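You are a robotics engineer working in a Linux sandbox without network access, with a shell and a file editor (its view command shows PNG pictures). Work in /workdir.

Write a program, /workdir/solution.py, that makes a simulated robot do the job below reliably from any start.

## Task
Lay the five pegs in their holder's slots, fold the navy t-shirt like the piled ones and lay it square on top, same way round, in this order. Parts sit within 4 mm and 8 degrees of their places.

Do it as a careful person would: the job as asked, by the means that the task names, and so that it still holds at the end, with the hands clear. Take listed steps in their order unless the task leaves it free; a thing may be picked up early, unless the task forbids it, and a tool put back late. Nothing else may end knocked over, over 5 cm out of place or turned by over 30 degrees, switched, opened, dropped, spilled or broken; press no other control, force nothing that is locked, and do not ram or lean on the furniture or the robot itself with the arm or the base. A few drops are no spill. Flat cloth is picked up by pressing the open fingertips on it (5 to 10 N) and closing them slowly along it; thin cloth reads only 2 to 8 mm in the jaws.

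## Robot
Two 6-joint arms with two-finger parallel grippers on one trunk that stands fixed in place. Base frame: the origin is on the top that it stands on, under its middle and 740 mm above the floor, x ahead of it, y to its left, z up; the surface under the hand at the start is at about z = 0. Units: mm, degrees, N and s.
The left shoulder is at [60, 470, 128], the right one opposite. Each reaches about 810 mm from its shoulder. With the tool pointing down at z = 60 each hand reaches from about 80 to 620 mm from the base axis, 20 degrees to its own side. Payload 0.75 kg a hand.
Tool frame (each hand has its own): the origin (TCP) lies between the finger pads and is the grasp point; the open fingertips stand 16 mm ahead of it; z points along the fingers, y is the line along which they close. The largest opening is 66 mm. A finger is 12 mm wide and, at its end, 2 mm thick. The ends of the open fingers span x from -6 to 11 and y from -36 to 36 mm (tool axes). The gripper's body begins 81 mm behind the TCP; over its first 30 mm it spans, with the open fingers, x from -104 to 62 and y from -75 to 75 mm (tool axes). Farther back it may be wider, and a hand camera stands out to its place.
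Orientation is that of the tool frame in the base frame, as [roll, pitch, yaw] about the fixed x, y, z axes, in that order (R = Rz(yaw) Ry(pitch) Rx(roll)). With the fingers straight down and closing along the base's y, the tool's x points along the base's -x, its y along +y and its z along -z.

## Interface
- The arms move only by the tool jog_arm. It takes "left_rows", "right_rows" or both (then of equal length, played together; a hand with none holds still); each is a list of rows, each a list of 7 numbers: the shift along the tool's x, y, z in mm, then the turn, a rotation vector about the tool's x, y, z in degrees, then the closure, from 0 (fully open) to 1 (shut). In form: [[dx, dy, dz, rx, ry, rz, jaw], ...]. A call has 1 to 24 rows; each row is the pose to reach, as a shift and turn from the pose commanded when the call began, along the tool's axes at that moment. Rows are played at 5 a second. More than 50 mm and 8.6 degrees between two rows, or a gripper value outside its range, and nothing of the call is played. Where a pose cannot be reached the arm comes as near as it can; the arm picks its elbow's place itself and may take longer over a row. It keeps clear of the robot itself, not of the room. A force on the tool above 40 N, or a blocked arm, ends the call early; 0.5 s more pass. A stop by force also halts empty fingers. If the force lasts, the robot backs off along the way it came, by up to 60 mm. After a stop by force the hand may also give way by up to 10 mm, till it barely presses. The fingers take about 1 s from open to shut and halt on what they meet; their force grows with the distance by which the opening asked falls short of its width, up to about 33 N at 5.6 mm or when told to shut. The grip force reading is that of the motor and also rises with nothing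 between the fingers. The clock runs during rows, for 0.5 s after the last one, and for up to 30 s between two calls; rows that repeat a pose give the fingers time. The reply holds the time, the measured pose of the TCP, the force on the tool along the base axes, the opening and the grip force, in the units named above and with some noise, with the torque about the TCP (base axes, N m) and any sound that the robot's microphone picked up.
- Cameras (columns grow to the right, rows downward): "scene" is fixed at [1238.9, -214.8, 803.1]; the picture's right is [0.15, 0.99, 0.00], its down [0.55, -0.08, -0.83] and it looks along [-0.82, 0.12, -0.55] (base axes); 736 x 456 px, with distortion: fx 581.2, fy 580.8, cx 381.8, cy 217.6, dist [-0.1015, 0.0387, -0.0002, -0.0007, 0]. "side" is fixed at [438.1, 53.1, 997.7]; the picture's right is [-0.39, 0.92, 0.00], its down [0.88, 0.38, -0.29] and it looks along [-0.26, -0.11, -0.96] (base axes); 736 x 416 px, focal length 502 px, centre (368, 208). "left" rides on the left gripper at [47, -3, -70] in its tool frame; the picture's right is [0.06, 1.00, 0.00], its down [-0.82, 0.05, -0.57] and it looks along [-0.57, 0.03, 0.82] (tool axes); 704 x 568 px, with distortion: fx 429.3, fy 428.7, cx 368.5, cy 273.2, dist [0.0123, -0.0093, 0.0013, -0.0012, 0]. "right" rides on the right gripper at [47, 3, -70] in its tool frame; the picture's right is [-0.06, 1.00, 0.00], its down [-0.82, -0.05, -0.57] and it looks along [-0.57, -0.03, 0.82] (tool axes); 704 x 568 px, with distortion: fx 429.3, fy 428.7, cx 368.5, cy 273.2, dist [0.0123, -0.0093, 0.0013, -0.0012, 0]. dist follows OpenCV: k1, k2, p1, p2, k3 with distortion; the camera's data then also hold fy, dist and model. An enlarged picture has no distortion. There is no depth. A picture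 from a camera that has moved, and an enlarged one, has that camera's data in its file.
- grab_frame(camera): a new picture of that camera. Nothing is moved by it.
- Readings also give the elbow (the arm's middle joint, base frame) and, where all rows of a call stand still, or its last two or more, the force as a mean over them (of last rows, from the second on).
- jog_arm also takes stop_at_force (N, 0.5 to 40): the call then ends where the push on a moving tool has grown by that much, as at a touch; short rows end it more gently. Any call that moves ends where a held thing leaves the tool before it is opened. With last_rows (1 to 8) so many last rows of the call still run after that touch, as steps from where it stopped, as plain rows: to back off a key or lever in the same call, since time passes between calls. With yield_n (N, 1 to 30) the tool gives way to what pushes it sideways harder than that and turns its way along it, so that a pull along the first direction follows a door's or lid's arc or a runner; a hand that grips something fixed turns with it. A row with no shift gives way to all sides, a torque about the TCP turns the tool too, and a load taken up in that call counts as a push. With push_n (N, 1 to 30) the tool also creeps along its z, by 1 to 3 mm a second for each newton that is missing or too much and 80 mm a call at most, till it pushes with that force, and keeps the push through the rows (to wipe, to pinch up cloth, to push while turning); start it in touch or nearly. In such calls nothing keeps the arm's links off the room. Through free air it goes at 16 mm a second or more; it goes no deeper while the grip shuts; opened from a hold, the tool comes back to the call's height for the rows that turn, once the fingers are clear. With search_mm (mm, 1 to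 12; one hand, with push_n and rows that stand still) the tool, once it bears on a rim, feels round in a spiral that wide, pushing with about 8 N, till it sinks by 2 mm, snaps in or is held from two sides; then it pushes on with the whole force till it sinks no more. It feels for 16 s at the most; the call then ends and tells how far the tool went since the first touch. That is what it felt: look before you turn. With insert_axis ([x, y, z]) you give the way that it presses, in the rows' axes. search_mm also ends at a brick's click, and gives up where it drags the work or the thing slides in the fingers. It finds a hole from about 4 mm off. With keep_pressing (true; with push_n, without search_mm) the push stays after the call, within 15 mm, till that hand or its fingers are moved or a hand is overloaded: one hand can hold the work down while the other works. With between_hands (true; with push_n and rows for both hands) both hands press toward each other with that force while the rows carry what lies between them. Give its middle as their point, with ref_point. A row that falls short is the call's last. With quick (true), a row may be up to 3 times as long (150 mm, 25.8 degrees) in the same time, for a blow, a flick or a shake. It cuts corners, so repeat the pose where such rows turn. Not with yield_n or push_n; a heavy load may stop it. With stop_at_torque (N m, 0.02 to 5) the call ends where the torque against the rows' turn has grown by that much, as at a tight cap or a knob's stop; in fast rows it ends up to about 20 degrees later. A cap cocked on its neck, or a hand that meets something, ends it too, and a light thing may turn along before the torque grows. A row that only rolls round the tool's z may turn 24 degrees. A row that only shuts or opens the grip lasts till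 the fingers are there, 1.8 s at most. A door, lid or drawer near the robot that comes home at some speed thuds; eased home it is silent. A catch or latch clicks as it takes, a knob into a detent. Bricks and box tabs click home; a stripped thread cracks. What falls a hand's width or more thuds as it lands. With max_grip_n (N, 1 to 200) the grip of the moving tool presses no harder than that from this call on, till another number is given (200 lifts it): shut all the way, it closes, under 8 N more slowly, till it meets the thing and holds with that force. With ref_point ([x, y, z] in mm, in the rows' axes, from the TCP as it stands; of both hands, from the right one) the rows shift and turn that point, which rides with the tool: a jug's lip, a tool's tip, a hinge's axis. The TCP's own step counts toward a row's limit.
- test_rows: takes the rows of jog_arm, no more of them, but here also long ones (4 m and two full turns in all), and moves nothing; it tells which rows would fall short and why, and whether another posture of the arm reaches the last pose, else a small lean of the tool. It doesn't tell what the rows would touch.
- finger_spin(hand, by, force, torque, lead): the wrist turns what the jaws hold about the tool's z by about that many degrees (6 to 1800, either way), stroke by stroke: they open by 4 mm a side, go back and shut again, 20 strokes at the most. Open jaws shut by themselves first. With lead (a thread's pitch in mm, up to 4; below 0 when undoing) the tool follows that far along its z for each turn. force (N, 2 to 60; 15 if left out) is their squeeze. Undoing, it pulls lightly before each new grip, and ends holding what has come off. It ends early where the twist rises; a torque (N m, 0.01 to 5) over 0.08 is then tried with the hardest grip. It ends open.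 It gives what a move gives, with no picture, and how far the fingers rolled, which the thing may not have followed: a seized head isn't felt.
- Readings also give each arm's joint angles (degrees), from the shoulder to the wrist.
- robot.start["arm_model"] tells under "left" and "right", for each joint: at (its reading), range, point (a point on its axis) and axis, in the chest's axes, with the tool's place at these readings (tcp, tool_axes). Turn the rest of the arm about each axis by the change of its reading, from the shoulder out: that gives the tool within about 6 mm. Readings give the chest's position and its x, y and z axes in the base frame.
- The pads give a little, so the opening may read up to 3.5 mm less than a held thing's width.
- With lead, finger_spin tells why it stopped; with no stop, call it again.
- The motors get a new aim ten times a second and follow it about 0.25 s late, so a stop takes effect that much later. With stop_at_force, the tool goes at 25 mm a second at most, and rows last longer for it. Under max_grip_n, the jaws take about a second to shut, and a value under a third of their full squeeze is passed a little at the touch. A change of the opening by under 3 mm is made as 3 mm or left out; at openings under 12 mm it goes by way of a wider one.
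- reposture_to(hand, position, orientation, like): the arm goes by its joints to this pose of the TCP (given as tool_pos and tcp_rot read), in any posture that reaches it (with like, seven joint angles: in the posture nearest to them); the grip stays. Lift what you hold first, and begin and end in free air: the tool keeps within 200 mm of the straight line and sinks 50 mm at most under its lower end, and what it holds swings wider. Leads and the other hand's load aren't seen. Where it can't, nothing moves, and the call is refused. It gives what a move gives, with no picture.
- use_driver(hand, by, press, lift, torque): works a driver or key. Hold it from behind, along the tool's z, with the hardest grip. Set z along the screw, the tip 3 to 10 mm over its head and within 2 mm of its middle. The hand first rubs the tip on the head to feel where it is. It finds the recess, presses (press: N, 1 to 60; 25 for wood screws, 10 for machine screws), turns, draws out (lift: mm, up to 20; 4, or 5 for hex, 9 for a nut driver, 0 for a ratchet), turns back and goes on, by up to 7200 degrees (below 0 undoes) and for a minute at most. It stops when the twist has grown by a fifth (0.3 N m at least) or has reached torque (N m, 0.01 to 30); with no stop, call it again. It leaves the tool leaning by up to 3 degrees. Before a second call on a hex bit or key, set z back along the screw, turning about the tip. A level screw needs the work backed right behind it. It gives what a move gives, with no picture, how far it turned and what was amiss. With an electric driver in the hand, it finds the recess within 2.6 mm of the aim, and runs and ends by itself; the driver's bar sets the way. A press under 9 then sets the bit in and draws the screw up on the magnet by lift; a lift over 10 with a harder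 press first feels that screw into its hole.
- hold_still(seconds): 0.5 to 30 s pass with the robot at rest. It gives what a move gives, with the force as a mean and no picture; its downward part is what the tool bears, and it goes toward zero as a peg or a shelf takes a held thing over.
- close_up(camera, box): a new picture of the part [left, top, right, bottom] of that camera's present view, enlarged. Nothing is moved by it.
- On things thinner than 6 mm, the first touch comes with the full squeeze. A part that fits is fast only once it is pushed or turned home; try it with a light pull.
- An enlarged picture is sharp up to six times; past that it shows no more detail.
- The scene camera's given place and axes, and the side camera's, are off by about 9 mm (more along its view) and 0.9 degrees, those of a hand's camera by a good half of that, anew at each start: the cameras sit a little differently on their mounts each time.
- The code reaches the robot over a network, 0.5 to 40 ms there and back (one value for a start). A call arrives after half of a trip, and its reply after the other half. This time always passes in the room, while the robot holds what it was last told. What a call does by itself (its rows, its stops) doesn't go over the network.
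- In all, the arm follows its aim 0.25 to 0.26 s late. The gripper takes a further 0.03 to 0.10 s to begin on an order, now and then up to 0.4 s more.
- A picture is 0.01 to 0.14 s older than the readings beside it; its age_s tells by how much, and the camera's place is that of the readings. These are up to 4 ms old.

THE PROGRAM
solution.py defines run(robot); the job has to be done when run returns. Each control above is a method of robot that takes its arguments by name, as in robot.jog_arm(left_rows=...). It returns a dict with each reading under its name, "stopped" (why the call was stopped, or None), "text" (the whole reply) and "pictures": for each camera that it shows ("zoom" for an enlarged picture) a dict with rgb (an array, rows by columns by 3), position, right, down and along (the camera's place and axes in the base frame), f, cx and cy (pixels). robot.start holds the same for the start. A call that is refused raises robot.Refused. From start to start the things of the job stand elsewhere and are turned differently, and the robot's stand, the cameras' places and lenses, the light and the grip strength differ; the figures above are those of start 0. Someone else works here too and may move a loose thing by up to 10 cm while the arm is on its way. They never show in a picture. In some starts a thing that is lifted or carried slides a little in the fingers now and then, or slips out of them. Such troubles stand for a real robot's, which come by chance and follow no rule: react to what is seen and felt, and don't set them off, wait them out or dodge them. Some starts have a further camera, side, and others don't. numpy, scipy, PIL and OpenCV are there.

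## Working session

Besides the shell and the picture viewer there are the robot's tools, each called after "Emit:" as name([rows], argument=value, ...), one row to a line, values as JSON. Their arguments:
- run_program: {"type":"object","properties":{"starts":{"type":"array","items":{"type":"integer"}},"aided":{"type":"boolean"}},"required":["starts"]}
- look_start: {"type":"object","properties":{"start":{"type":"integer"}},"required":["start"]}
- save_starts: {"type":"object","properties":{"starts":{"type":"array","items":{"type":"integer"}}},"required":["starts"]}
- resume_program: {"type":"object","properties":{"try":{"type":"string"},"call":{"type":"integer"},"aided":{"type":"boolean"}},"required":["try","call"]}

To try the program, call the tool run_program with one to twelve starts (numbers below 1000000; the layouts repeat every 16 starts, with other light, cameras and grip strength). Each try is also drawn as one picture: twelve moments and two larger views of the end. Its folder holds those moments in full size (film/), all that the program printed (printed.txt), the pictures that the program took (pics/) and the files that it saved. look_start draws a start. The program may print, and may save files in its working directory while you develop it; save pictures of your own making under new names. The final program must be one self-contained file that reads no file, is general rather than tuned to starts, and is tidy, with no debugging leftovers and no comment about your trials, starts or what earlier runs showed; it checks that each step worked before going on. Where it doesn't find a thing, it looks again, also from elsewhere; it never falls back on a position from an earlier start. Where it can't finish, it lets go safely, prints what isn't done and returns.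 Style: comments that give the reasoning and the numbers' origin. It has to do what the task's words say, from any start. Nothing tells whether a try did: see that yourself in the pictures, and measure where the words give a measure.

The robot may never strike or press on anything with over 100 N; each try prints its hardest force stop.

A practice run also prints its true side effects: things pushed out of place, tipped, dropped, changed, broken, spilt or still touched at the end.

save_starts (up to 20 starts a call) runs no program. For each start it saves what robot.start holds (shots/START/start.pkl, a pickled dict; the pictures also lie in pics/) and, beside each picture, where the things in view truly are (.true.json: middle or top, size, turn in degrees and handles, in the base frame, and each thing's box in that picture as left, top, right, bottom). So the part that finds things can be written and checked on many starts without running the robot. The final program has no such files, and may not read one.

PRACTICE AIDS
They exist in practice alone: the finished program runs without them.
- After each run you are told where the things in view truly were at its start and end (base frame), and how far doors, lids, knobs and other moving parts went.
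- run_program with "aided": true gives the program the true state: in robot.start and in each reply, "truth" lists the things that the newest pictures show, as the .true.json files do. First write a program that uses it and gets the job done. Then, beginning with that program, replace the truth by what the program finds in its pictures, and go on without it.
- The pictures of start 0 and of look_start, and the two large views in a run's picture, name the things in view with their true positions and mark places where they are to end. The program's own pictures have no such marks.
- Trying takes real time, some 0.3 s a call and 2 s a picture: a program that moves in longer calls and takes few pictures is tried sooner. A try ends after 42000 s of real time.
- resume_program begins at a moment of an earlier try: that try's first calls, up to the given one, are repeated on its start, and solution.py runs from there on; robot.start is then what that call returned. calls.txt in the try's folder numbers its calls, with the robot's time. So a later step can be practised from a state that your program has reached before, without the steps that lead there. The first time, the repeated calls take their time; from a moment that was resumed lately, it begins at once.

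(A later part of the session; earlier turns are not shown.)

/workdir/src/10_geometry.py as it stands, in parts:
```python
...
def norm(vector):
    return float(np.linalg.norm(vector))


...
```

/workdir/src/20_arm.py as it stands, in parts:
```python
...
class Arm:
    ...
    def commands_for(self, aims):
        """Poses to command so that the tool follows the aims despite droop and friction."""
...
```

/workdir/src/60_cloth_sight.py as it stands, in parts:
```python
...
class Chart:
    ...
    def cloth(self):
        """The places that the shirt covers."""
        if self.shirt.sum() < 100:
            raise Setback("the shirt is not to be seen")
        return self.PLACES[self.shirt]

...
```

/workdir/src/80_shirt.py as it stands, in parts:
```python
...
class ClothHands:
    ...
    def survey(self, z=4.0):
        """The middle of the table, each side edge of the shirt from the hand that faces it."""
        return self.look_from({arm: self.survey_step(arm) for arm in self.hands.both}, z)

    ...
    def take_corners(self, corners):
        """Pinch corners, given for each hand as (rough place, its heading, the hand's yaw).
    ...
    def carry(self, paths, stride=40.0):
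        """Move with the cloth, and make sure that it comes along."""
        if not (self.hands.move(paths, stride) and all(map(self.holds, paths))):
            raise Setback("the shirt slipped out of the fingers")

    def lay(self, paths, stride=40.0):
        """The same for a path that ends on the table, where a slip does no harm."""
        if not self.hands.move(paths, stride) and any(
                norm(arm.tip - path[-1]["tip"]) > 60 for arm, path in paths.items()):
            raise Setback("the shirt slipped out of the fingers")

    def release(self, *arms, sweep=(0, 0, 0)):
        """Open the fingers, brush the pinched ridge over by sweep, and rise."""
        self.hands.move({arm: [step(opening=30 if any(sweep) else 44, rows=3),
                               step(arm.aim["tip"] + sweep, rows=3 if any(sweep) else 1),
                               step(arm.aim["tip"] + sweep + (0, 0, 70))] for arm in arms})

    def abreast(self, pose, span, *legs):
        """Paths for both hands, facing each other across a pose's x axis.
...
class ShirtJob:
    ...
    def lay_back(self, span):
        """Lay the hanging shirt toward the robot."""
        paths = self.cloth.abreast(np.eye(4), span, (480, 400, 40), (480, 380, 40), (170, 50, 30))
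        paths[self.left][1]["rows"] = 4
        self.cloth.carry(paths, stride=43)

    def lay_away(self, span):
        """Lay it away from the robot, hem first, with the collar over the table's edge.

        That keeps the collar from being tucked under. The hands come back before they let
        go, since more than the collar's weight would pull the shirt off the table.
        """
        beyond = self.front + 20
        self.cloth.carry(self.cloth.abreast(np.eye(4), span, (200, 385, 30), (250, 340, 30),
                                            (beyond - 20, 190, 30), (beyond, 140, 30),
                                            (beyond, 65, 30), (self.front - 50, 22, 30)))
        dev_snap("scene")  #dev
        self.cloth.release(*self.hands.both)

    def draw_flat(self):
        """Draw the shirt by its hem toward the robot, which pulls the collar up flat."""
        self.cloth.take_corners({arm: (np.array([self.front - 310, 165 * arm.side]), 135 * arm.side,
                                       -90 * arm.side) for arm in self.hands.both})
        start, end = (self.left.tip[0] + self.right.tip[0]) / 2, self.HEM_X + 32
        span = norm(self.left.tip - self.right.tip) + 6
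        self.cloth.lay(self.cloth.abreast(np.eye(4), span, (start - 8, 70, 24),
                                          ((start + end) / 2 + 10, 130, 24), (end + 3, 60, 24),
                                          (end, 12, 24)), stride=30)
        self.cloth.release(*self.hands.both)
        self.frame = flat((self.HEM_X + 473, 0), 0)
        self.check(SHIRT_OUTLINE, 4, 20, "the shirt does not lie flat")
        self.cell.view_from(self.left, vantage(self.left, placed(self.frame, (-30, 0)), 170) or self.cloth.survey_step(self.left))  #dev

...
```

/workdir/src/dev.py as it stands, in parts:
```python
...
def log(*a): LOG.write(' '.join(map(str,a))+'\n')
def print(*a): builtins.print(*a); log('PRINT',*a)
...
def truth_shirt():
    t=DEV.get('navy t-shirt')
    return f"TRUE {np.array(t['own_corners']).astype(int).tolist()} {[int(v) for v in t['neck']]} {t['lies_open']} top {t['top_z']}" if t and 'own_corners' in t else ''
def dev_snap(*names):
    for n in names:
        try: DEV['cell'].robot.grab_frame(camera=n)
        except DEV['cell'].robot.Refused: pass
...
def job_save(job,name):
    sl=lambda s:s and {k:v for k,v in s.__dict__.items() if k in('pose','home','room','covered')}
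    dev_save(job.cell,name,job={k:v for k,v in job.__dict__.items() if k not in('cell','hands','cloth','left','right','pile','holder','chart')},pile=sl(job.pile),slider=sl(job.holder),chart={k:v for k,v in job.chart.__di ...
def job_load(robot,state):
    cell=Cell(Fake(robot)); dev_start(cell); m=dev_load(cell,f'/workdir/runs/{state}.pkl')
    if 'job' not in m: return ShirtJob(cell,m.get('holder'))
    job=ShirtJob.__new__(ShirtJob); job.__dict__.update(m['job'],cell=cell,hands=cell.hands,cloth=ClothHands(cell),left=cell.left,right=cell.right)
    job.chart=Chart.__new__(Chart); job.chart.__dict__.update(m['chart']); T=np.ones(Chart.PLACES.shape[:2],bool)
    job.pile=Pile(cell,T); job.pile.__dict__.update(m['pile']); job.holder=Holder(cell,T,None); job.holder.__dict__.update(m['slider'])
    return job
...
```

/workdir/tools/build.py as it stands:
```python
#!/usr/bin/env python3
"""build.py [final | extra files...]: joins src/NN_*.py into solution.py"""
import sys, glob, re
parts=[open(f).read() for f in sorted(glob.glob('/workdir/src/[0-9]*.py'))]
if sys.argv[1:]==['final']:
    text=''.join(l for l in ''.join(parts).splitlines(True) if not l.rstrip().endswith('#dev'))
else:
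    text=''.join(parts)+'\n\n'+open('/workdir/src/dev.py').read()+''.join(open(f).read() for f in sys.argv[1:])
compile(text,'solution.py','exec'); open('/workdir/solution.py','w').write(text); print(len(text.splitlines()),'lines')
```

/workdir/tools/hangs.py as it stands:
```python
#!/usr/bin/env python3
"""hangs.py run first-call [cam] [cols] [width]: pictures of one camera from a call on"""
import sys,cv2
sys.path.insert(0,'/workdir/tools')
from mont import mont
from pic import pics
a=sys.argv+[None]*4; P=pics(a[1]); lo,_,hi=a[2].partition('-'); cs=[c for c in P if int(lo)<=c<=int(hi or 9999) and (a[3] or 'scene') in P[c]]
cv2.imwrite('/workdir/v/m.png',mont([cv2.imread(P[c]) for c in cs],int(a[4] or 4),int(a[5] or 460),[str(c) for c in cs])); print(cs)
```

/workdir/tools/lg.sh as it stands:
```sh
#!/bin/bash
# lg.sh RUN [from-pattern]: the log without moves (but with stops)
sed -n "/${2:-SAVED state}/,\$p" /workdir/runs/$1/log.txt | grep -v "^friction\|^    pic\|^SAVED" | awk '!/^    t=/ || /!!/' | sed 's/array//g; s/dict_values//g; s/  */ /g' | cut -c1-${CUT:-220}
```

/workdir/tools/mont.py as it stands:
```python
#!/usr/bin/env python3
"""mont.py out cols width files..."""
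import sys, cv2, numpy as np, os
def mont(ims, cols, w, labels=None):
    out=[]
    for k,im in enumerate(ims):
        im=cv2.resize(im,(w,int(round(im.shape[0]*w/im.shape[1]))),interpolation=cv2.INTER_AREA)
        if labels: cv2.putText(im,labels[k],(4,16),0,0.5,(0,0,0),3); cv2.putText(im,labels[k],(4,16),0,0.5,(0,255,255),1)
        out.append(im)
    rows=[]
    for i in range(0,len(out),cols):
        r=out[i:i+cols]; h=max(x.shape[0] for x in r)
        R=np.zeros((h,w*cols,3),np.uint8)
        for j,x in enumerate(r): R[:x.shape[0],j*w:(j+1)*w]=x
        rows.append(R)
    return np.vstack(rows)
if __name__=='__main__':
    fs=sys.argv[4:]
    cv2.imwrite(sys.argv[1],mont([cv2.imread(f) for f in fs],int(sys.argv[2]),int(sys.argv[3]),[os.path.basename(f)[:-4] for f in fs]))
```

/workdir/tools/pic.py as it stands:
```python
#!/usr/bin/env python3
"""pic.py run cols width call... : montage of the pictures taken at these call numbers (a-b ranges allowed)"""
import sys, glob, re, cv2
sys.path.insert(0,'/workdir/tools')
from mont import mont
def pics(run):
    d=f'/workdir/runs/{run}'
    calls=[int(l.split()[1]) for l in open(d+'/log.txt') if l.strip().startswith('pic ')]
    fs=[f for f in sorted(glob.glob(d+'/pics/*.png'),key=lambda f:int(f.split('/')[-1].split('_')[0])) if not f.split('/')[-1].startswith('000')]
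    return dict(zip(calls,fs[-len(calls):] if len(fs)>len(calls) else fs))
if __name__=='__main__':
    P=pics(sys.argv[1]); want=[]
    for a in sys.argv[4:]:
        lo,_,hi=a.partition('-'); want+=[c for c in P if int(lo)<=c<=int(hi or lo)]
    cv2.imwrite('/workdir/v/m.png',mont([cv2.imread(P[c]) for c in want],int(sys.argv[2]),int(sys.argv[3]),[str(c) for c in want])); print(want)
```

View /workdir/v/m.png

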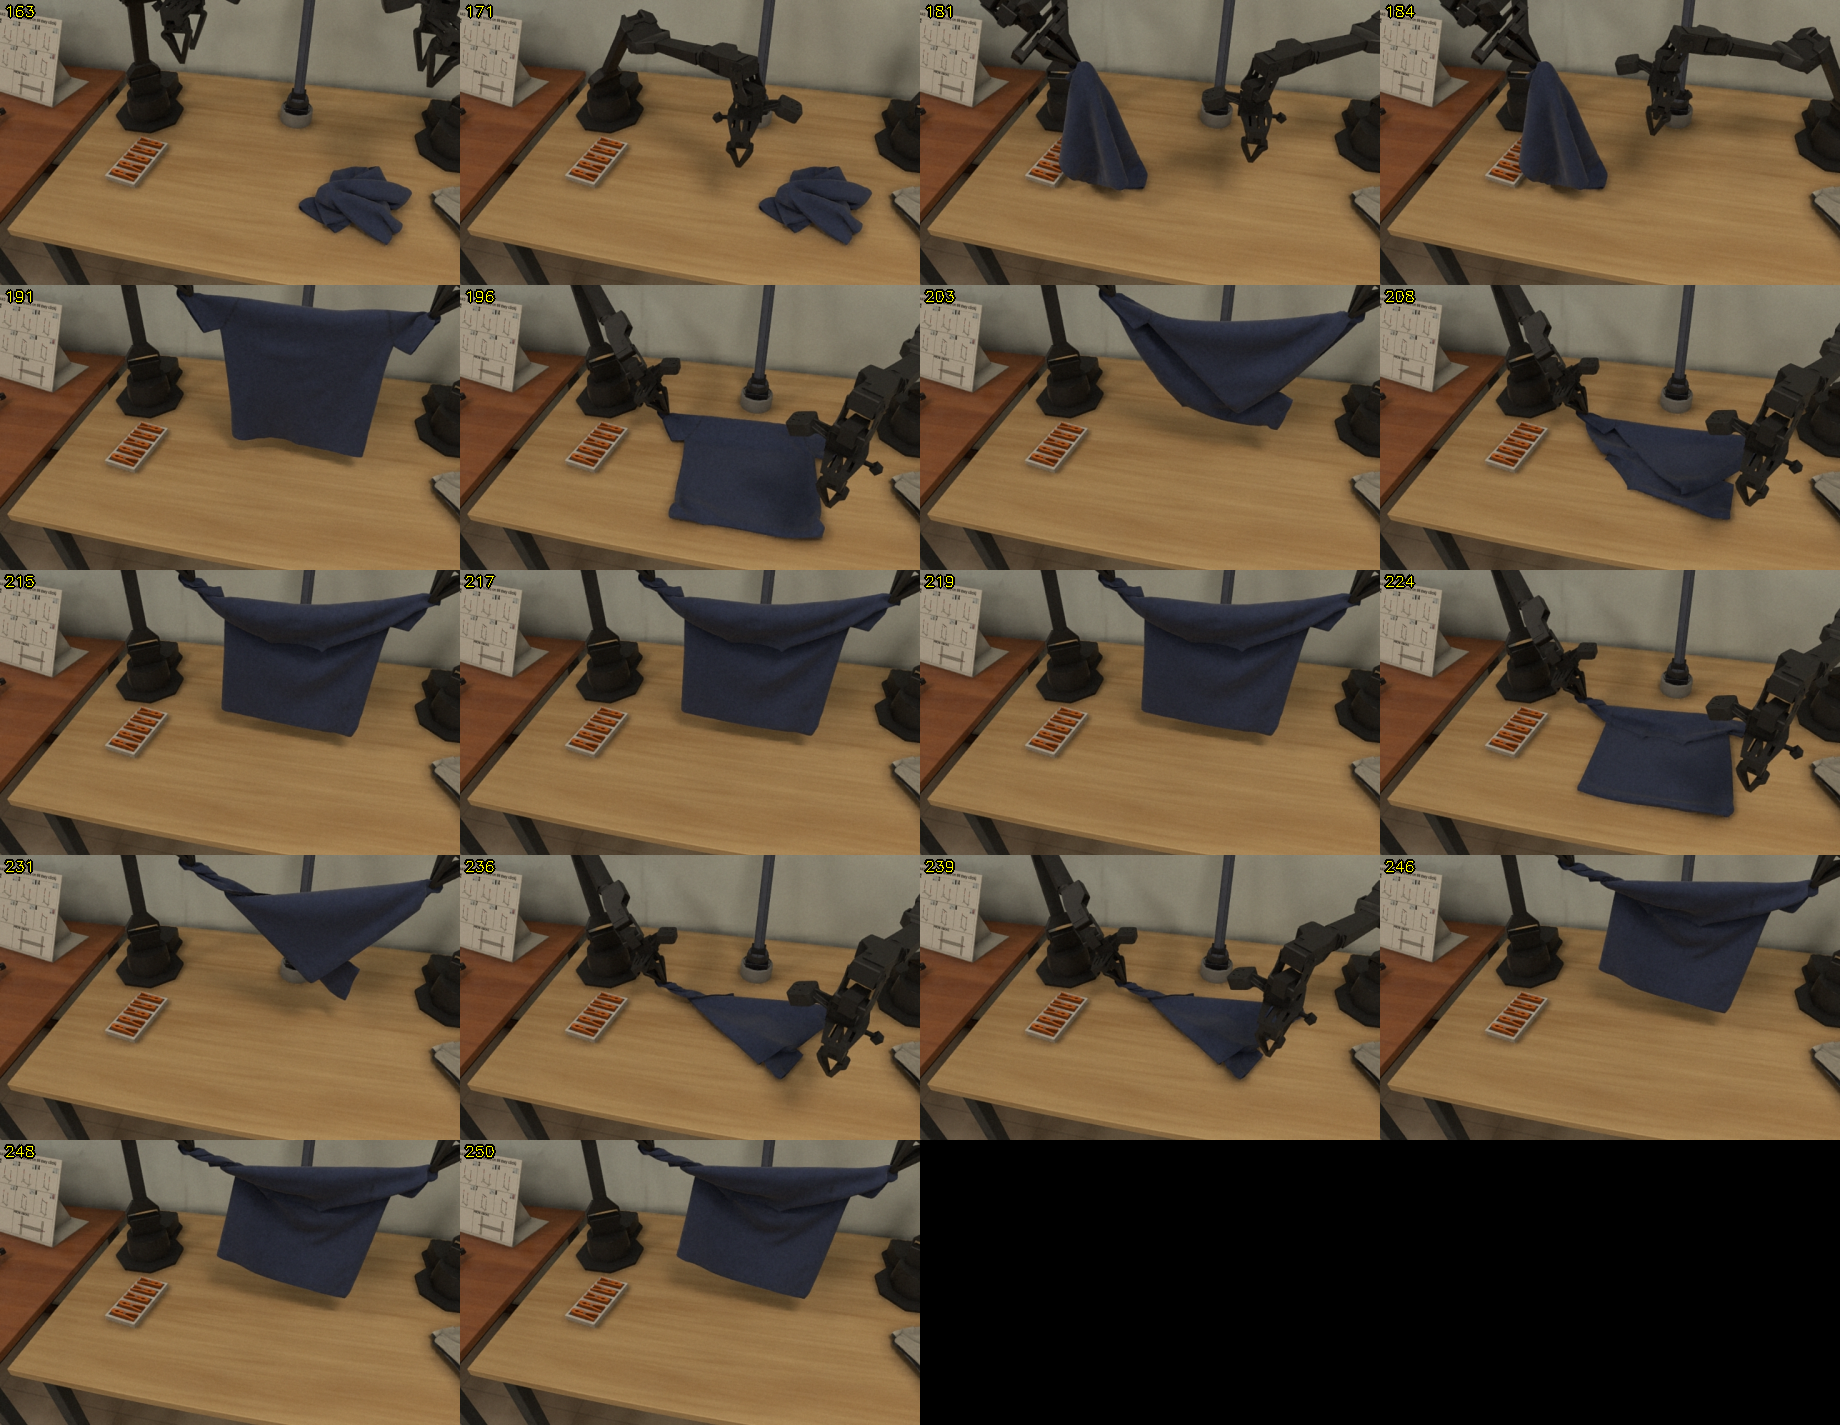

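```bash
cd /workdir
sed -n 186,196p runs/039_start11/calls.txt | cut -c1-120; grep -n "#18[89]\|#19[0-4]" runs/039_start11/log.txt | cut -c1-150
cat >> src/dev.py <<'EOF'
def dev_adopt(job,calls,paths,opening=0):
    DEV['calls']=calls
    for arm,path in paths.items():
        arm.aim=dict(arm.aim,**path[-1],opening=np.array(float(opening))); arm.command=arm.commands_for([arm.aim])[0]
EOF
cat > exp/r.py <<'EOF'
def run(robot):
    job=job_load(robot,'039_start11/room'); c=job.cloth; H=job.hands; L,R=H.both; E=np.eye(4); span=477
    dev_adopt(job,191,c.abreast(E,span,(250,420,30)))
    job.lay_back(span); c.release(L,R); job_save(job,'back')
    c.take_corners({a:(np.array([470.,165*a.side]),45*a.side,-90*a.side) for a in H.both})
    span=norm(L.tip-R.tip)+6
    c.carry(c.abreast(E,span,(440,80,24),(330,300,24),(300,480,30),(400,520,35),(520,510,45)),stride=40); dev_snap('scene','side')
    c.carry(c.abreast(E,span,(530,470,45),(500,430,45),(330,260,30))); dev_snap('scene')
    c.lay(c.abreast(E,span,(140,50,24),(127,12,24))); c.release(L,R); c.survey(); log(truth_shirt()); job_save(job,'x')
EOF
python3 tools/build.py exp/r.py
```

```text
186 300.7 s jog_arm
187 303.1 s jog_arm
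188 304.0 s jog_arm
189 308.2 s jog_arm
190 309.1 s jog_arm
191 309.2 s grab_frame
192 314.3 s jog_arm
193 316.3 s jog_arm
194 318.9 s jog_arm
195 318.9 s grab_frame
196 318.9 s grab_frame
279:    t=304.0 w=501 #188 n=2 l tip=[ 320.4 -178.6    7. ] miss=[0.1 0.3 1. ] F=[-4.3  7.4  0.4] w=3.4
282:    t=308.2 w=530 #189 n=18 l tip=[253.5 235.9 419.3] miss=[ 3.5 -2.6 -0.7] F=[ 3.4 -2.7  4. ] w=3.4
283:    t=308.2 w=530 #189 n=18 r tip=[ 252.3 -236.2  424.8] miss=[2.3 2.3 4.8] F=[2.1 0.7 2.7] w=3.0
284:    t=309.1 w=534 #190 n=2 l tip=[251.1 237.9 418.4] miss=[ 1.1 -0.6 -1.6] F=[-0.3 -0.2 -0.8] w=3.4
285:    t=309.1 w=534 #190 n=2 r tip=[ 252.4 -236.7  423.4] miss=[2.4 1.9 3.4] F=[ 1.   0.1 -0.3] w=3.0
288:    t=314.3 w=566 #192 n=21 l tip=[170.6 240.8  46.7] miss=[ 0.6  2.3 -3.3] F=[ 1.8 -0.3  2.1] w=3.4
289:    t=314.3 w=566 #192 n=21 r tip=[ 173.8 -240.4   53.4] miss=[ 3.8 -1.9  3.4] F=[ 0.  -0.1  1.7] w=3.0
290:    t=316.3 w=577 #193 n=6 l tip=[169.8 239.8 118.9] miss=[-0.2  1.2 -1.1] F=[-0.3  0.5 -2.7] w=44.1
291:    t=318.9 w=590 #194 n=10 l tip=[482.3 165.9 152.3] miss=[ 0.5 -0.7  1. ] F=[-6.5  5.  -2.1] w=66.0
2247 lines
```

Emit:
resume_program(try="039_start11", call=191, aided=true)

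```text
start 11: the program ran to its end; ended at 342 s after 21 calls; force stops 0; side effects: none; picture: runs/040_start11/film.png
truly, at the start (base frame, mm): peg holder middle [288.0, -412.0, 8.0], turned -102.0 degrees; line peg middle [442.0, -335.0, 8.0], turned 163.0 degrees; line peg middle [452.0, -61.0, 8.0], turned 118.0 degrees; line peg middle [371.0, -181.0, 8.0], turned 142.0 degrees; line peg middle [470.0, -215.0, 8.0], turned 125.0 degrees; line peg middle [242.0, -109.0, 8.0], turned -26.0 degrees; navy t-shirt middle [326.0, 178.0, 26.0], its own corners (two of the hem, then the upper outer ends) [[375.0, 211.0, 6.0], [359.0, 160.0, 2.0], [310.0, 209.0, 1.0], [356.0, 35.0, 7.0]], the middle of its top edge [294.0, 132.0, 2.0], 20% lying open
truly, at the end (base frame, mm): peg holder middle [289.0, -412.0, 8.0], turned -99.0 degrees; line peg middle [356.0, -422.0, 14.0], turned -100.0 degrees; line peg middle [221.0, -401.0, 14.0], turned 81.0 degrees; line peg middle [324.0, -416.0, 14.0], turned -99.0 degrees; line peg middle [290.0, -413.0, 14.0], turned 80.0 degrees; line peg middle [257.0, -407.0, 14.0], turned 80.0 degrees; navy t-shirt middle [290.0, -2.0, 8.0], its own corners (two of the hem, then the upper outer ends) [[155.0, -173.0, 13.0], [119.0, 156.0, 6.0], [421.0, 184.0, 6.0], [403.0, -231.0, 11.0]], the middle of its top edge [499.0, 13.0, 5.0], 71% lying open; piled t-shirt middle [343.0, 490.0, 31.0], turned 114.0 degrees
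```

```bash
cd /workdir; tools/lg.sh 040_start11 . ; python3 tools/hangs.py 040_start11 0 .png 4 460
```

```text
 corner left [470. 165.] [472.8 174.8] TRUE [[466, -158, 3], [443, 183, 2], [150, 263, 8], [141, -254, 2]] [172, 11, 2] 0.75 top 38.0
 corner right [ 470. -165.] [ 474.9 -154.2] TRUE [[466, -158, 3], [443, 183, 2], [150, 263, 8], [141, -254, 2]] [172, 11, 2] 0.75 top 38.0
 pinch [('left', 6.3, ([455.5, 164. , 6. ]), ([ 5.5, -2. ]), 24), ('right', 6.7, ([ 454.8, -136.4, 4.3]), ([6.8, 5.6]), 24)]
TRUE [[155, -173, 13], [119, 156, 6], [421, 184, 6], [403, -231, 11]] [499, 13, 5] 0.71 top 40.0
[195, 196, 197, 203, 204, 206, 210, 211, 212]
```

View /workdir/v/m.png

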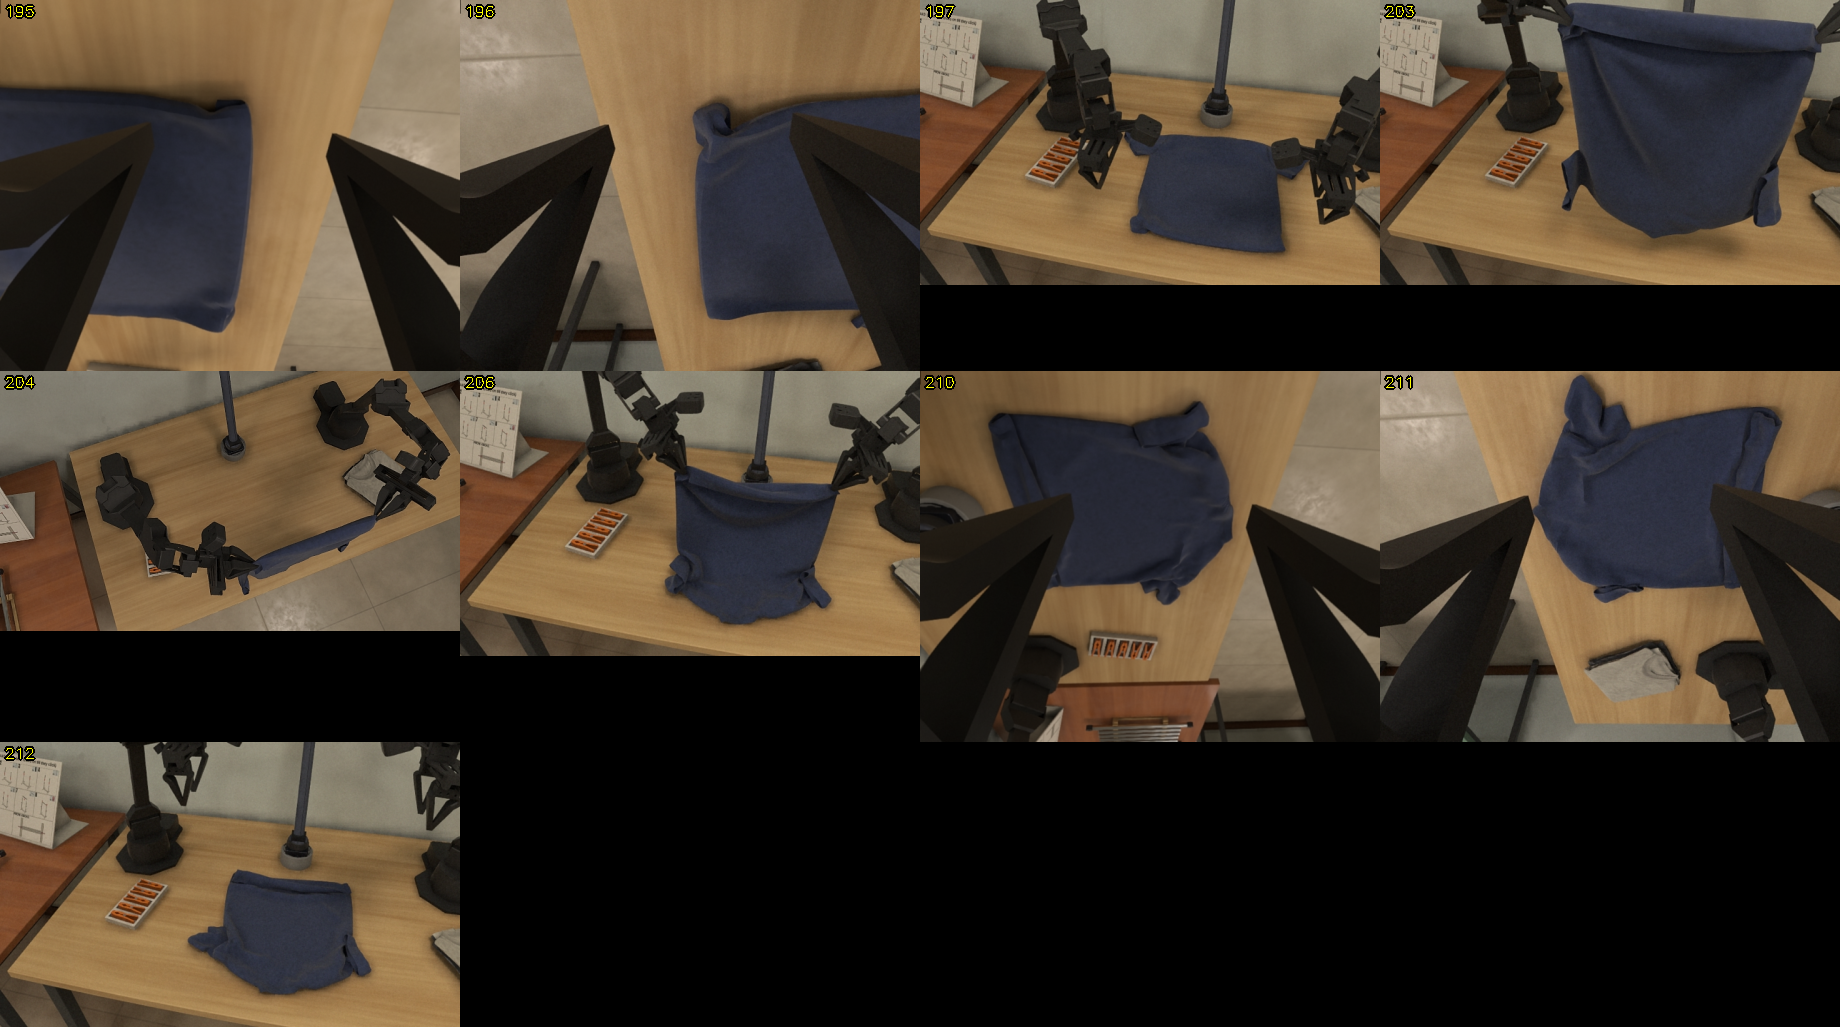

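```bash
cd /workdir
cat > exp/r.py <<'EOF'
def run(robot):
    job=job_load(robot,'039_start11/room'); c=job.cloth; H=job.hands; L,R=H.both; E=np.eye(4); span=472
    dev_adopt(job,219,c.abreast(E,span,(250,420,30)))
    job.lay_away(span); job_save(job,'laid')
    try: job.draw_flat()
    except Setback as e: print(e)
    job_save(job,'spread')
EOF
python3 tools/build.py exp/r.py
```

```text
2245 lines
```

Emit:
resume_program(try="039_start11", call=219, aided=true)

```text
start 11: the program ran to its end; ended at 361 s after 7 calls; force stops 0; side effects: ft tee on the floor; picture: runs/041_start11/film.png
truly, at the start (base frame, mm): peg holder middle [288.0, -412.0, 8.0], turned -102.0 degrees; line peg middle [442.0, -335.0, 8.0], turned 163.0 degrees; line peg middle [452.0, -61.0, 8.0], turned 118.0 degrees; line peg middle [371.0, -181.0, 8.0], turned 142.0 degrees; line peg middle [470.0, -215.0, 8.0], turned 125.0 degrees; line peg middle [242.0, -109.0, 8.0], turned -26.0 degrees; navy t-shirt middle [326.0, 178.0, 26.0], its own corners (two of the hem, then the upper outer ends) [[375.0, 211.0, 6.0], [359.0, 160.0, 2.0], [310.0, 209.0, 1.0], [356.0, 35.0, 7.0]], the middle of its top edge [294.0, 132.0, 2.0], 20% lying open
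truly, at the end (base frame, mm): peg holder middle [289.0, -412.0, 8.0], turned -99.0 degrees; line peg middle [356.0, -422.0, 14.0], turned -100.0 degrees; line peg middle [221.0, -401.0, 14.0], turned 81.0 degrees; line peg middle [324.0, -416.0, 14.0], turned -99.0 degrees; line peg middle [290.0, -413.0, 14.0], turned 80.0 degrees; line peg middle [257.0, -407.0, 14.0], turned 80.0 degrees; navy t-shirt middle [555.0, -9.0, -724.0], its own corners (two of the hem, then the upper outer ends) [[642.0, -155.0, -736.0], [652.0, 115.0, -732.0], [482.0, 227.0, -739.0], [502.0, -237.0, -739.0]], the middle of its top edge [560.0, 13.0, -738.0], 37% lying open; piled t-shirt middle [343.0, 490.0, 31.0], turned 114.0 degrees; piled t-shirt middle [331.0, 491.0, 10.0], turned 111.0 degrees
the shirt is not to be seen
```

```bash
cd /workdir; r=$(ls runs | tail -1); tools/lg.sh $r . ; python3 tools/hangs.py $r 0 .png 4 460
```

```text
PRINT the shirt is not to be seen
[221, 224, 225, 226]
```

View /workdir/v/m.png

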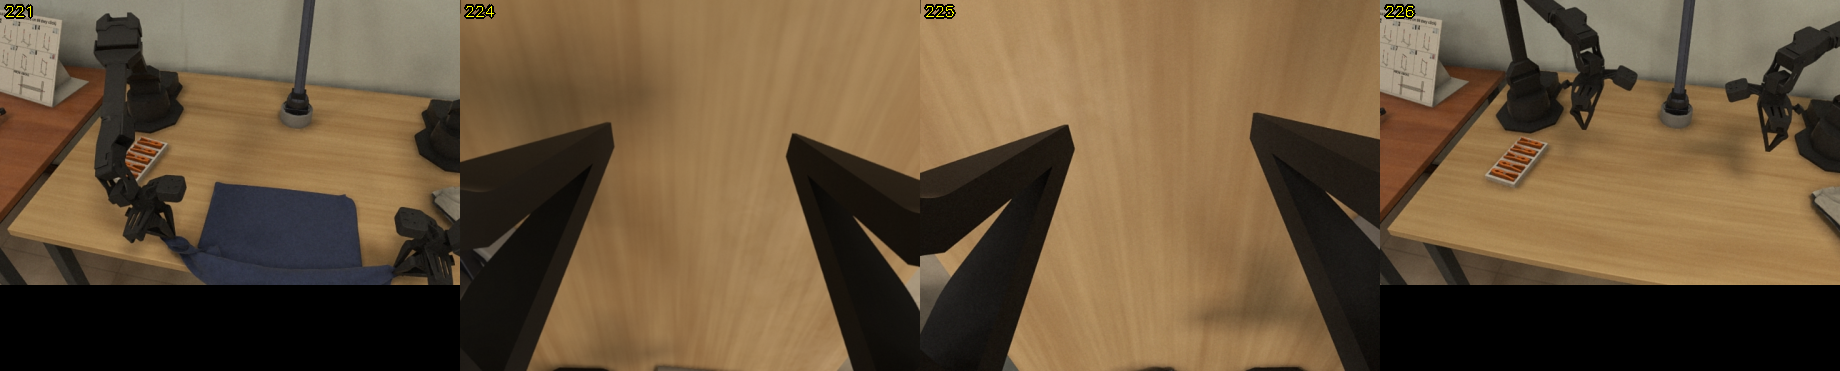

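```bash
cd /workdir
python3 - <<'EOF'
p='src/80_shirt.py'; s=open(p).read()
a=s.index('    def lay_away(self, span):'); b=s.index('    def draw_flat(self):')
s=s[:a]+'''    def lay_away(self, span):
        """Lay it away from the robot, hem first.

        The collar hangs 130 mm below the hands. Once it touches they come back a little,
        so that it is not tucked under. Over the table's edge it would pull the shirt off.
        """
        far = self.front - 35
        self.cloth.carry(self.cloth.abreast(np.eye(4), span, (200, 385, 30), (250, 340, 30),
                                            (far, 155, 30), (far - 10, 115, 30),
                                            (far - 48, 60, 30), (far - 62, 22, 30)))
        dev_snap("scene")  #dev
        self.cloth.release(*self.hands.both)

'''+s[b:]
s=s.replace("self.front - 310, 165","self.front - 330, 165")
open(p,'w').write(s)
EOF
python3 tools/build.py exp/r.py
```

```text
2245 lines
```

Emit:
resume_program(try="039_start11", call=219, aided=true)

```text
start 11: the program ran to its end; ended at 376 s after 17 calls; force stops 0; side effects: none; picture: runs/042_start11/film.png
truly, at the start (base frame, mm): peg holder middle [288.0, -412.0, 8.0], turned -102.0 degrees; line peg middle [442.0, -335.0, 8.0], turned 163.0 degrees; line peg middle [452.0, -61.0, 8.0], turned 118.0 degrees; line peg middle [371.0, -181.0, 8.0], turned 142.0 degrees; line peg middle [470.0, -215.0, 8.0], turned 125.0 degrees; line peg middle [242.0, -109.0, 8.0], turned -26.0 degrees; navy t-shirt middle [326.0, 178.0, 26.0], its own corners (two of the hem, then the upper outer ends) [[375.0, 211.0, 6.0], [359.0, 160.0, 2.0], [310.0, 209.0, 1.0], [356.0, 35.0, 7.0]], the middle of its top edge [294.0, 132.0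, 2.0], 20% lying open
truly, at the end (base frame, mm): peg holder middle [289.0, -412.0, 8.0], turned -99.0 degrees; line peg middle [356.0, -422.0, 14.0], turned -100.0 degrees; line peg middle [221.0, -401.0, 14.0], turned 81.0 degrees; line peg middle [324.0, -416.0, 14.0], turned -99.0 degrees; line peg middle [290.0, -413.0, 14.0], turned 80.0 degrees; line peg middle [257.0, -407.0, 14.0], turned 80.0 degrees; navy t-shirt middle [288.0, 5.0, 8.0], its own corners (two of the hem, then the upper outer ends) [[102.0, -178.0, 2.0], [91.0, 158.0, 7.0], [302.0, 255.0, 4.0], [455.0, -234.0, 8.0]], the middle of its top edge [428.0, 23.0, 2.0], 67% lying open; piled t-shirt middle [343.0, 490.0, 31.0], turned 114.0 degrees
the shirt does not lie flat
```

```bash
cd /workdir; r=$(ls runs | tail -1); tools/lg.sh $r . ; python3 tools/hangs.py $r 0 .png 4 460
```

```text
 corner left [242. 165.] [263.2 158.5] TRUE [[266, -184, 2], [252, 153, 12], [477, 250, 4], [469, -258, 10]] [514, -2, 2] 0.59 top 48.0
 corner right [ 242. -165.] [ 268.5 -179.8] TRUE [[266, -184, 2], [252, 153, 12], [477, 250, 4], [469, -258, 10]] [514, -2, 2] 0.59 top 48.0
 pinch [('left', 4.4, ([289.5, 147.1, 4.9]), ([ 3.5, -2.9]), 24), ('right', 3.4, ([ 299.1, -160.1, 5. ]), ([5.1, 5.9]), 24)]
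CHECK [556.2 24.1] 3.4 [ 12.7 55.9 102. 117.7] TRUE [[102, -178, 2], [91, 158, 7], [302, 255, 4], [455, -234, 8]] [428, 23, 2] 0.67 top 29.0
PRINT the shirt does not lie flat
[221, 224, 225, 226, 234, 235, 236]
```

View /workdir/v/m.png

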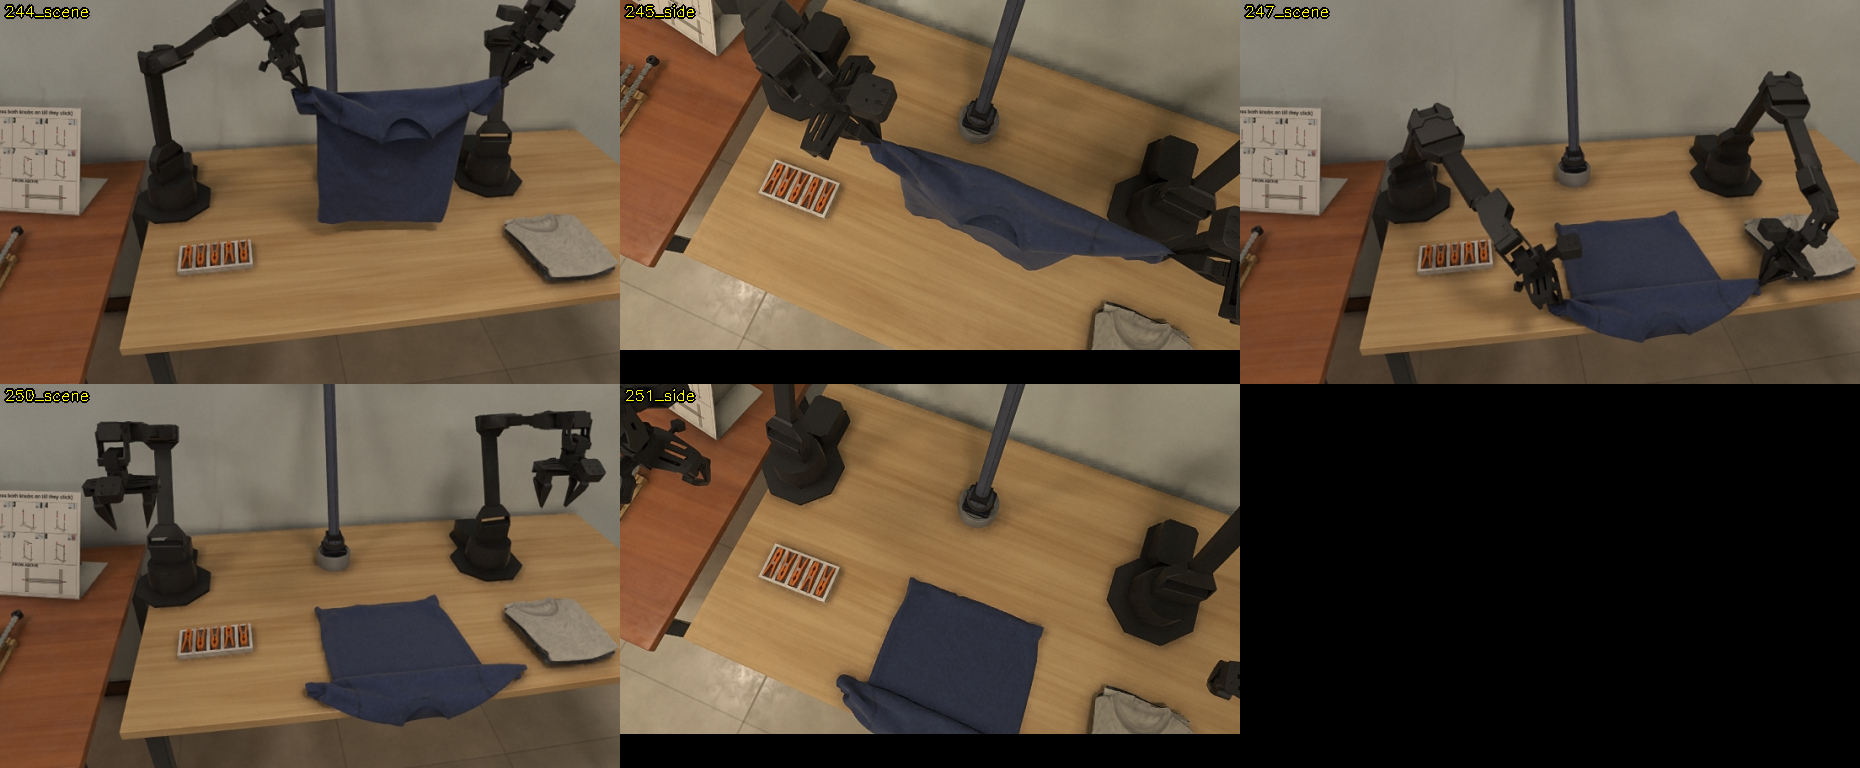

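```bash
cd /workdir
cut -c1-170 runs/025_start0/log.txt | grep -v friction; sed -n '/^def main/,$p' runs/025_start0/solution.py | head -30; python3 tools/mont.py v/m.png 3 620 $(ls runs/025_start0/pics/2*png | tail -9)
```

```text
    t=322.4 w=35 #196 n=6 r tip=[ 167.6 -144.9  142. ] miss=[-2.7  1.8  3.8] F=[-0.3  0.  -2.3] w=29.7
    t=325.7 w=52 #197 n=11 r tip=[445.3  32.4  17.4] miss=[-6.7  0.4  1.4] F=[1.3 1.4 1.8] w=46.5
    t=326.4 w=55 #198 n=1 r tip=[447.3  33.5  11.5] miss=[-4.7  1.5  4.5] F=[-4.4 -4.4  1.8] w=46.5
    t=333.4 w=97 #199 n=6 r tip=[453.4  45.4   4.7] miss=[ 1.4 13.4 -2.3] F=[ 0.5 -2.   8.8] w=0.0
PINCH 0 7.0 [('right', 0.0, array([453.4,  45.4,   4.7]), array([ 1.4, 13.4]), 24)]
    t=334.5 w=104 #200 n=3 r tip=[445.8  49.5  11.6] miss=[-7.6  4.1  0.9] F=[-4.5 -4.9 -1.5] w=46.5
    t=335.7 w=109 #201 n=3 r tip=[440.3  43.1   5.2] miss=[-11.3   6.1 -10.8] F=[-0.3  0.6  2.7] w=52.5
    t=336.4 w=113 #202 n=1 r tip=[441.3  43.9   5.3] miss=[-10.2   7.   -1.7] F=[5.1 5.7 1.7] w=52.1
    t=339.4 w=132 #203 n=6 r tip=[448.7  53.    4.8] miss=[-2.9 16.  -2.2] F=[-4.8 -5.8  7.3] w=3.5
PINCH 1 3.0 [('right', 3.5, array([448.7,  53. ,   4.8]), array([-2.9, 16. ]), 24)]
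    t=343.8 w=168 #204 n=19 l tip=[252.9 343.2 398.3] miss=[ 2.9 -1.8 -1.7] F=[ 2.  -0.8  2.3] w=3.1
    t=343.8 w=168 #204 n=19 r tip=[ 249.8 -108.6  393.9] miss=[-0.2  6.4 -6.1] F=[3.9 3.1 3.3] w=3.1
    pic 205 scene
    pic 206 side
  SHIRT [[282, 240, 40], [259, -84, 51], [256, -128, 381], [256, 362, 391]] [300.0, 109.0, 291.0] 0.18 412.0
SAVED s1 after call 206
    t=347.6 w=199 #207 n=16 l tip=[520.2 345.   21. ] miss=[ 0.2  0.  -4. ] F=[ 1.4 -0.2  0.9] w=3.1
    t=347.6 w=199 #207 n=16 r tip=[ 514.2 -109.3   21.3] miss=[-5.8  5.7 -3.7] F=[ 0.3 -0.2  1. ] w=3.1
    pic 208 scene
  SHIRT [[226, 248, 10], [233, -89, 12], [518, -128, 8], [523, 364, 13]] [582.0, 108.0, -45.0] 0.73 36.0
SAVED s2 after call 208
    t=349.9 w=216 #209 n=6 l tip=[518.8 344.3 110.8] miss=[-1.2 -0.7 -4.2] F=[ 0.5 -0.8 -1.5] w=30.1
    t=349.9 w=216 #209 n=6 r tip=[ 516.2 -109.2  109. ] miss=[-3.8  5.8 -6. ] F=[-0.1  0.1 -2. ] w=30.1
    t=353.2 w=220 #210 n=14 l tip=[268.7 495.8 296.4] miss=[-1.3 -4.2 -3.6] F=[-0.6  0.9 -1.7] w=63.3
    t=353.2 w=220 #210 n=14 r tip=[ 267.1 -496.4  301. ] miss=[-2.9  3.6  1. ] F=[-0.2  0.6 -2.2] w=65.8
    pic 211 scene
    pic 212 side
  SHIRT [[226, 248, 10], [233, -89, 12], [516, -128, 8], [524, 366, 13]] [577.0, 108.0, -48.0] 0.73 38.0
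SAVED s3 after call 212
def main(robot):
    boot(robot,'021_start0/s2'); sync(195)
    release(R)
    pinch({R:((452,32),95)},opening=46,high=60)
    mv({L:[step((200,330,200)),step((300,345,420),-90,(0,-30)),step((250,345,400)),step(rows=4)],R:[step((420,-20,150)),step((300,-115,420),90,(0,30)),step((250,-115,400))]},stride=46)
    holding(L,R); snap('scene','side'); save('s1')
    mv({a:[step((190,y,370)),step((240,y,330)),step((520,y,130)),step((520,y,25))] for a,y in((L,345),(R,-115))})
    snap('scene'); save('s2')
    release(L,R); mv({a:[cell.rest_step(a)] for a in(L,R)},stride=48)
    snap('scene','side'); save('s3')
```

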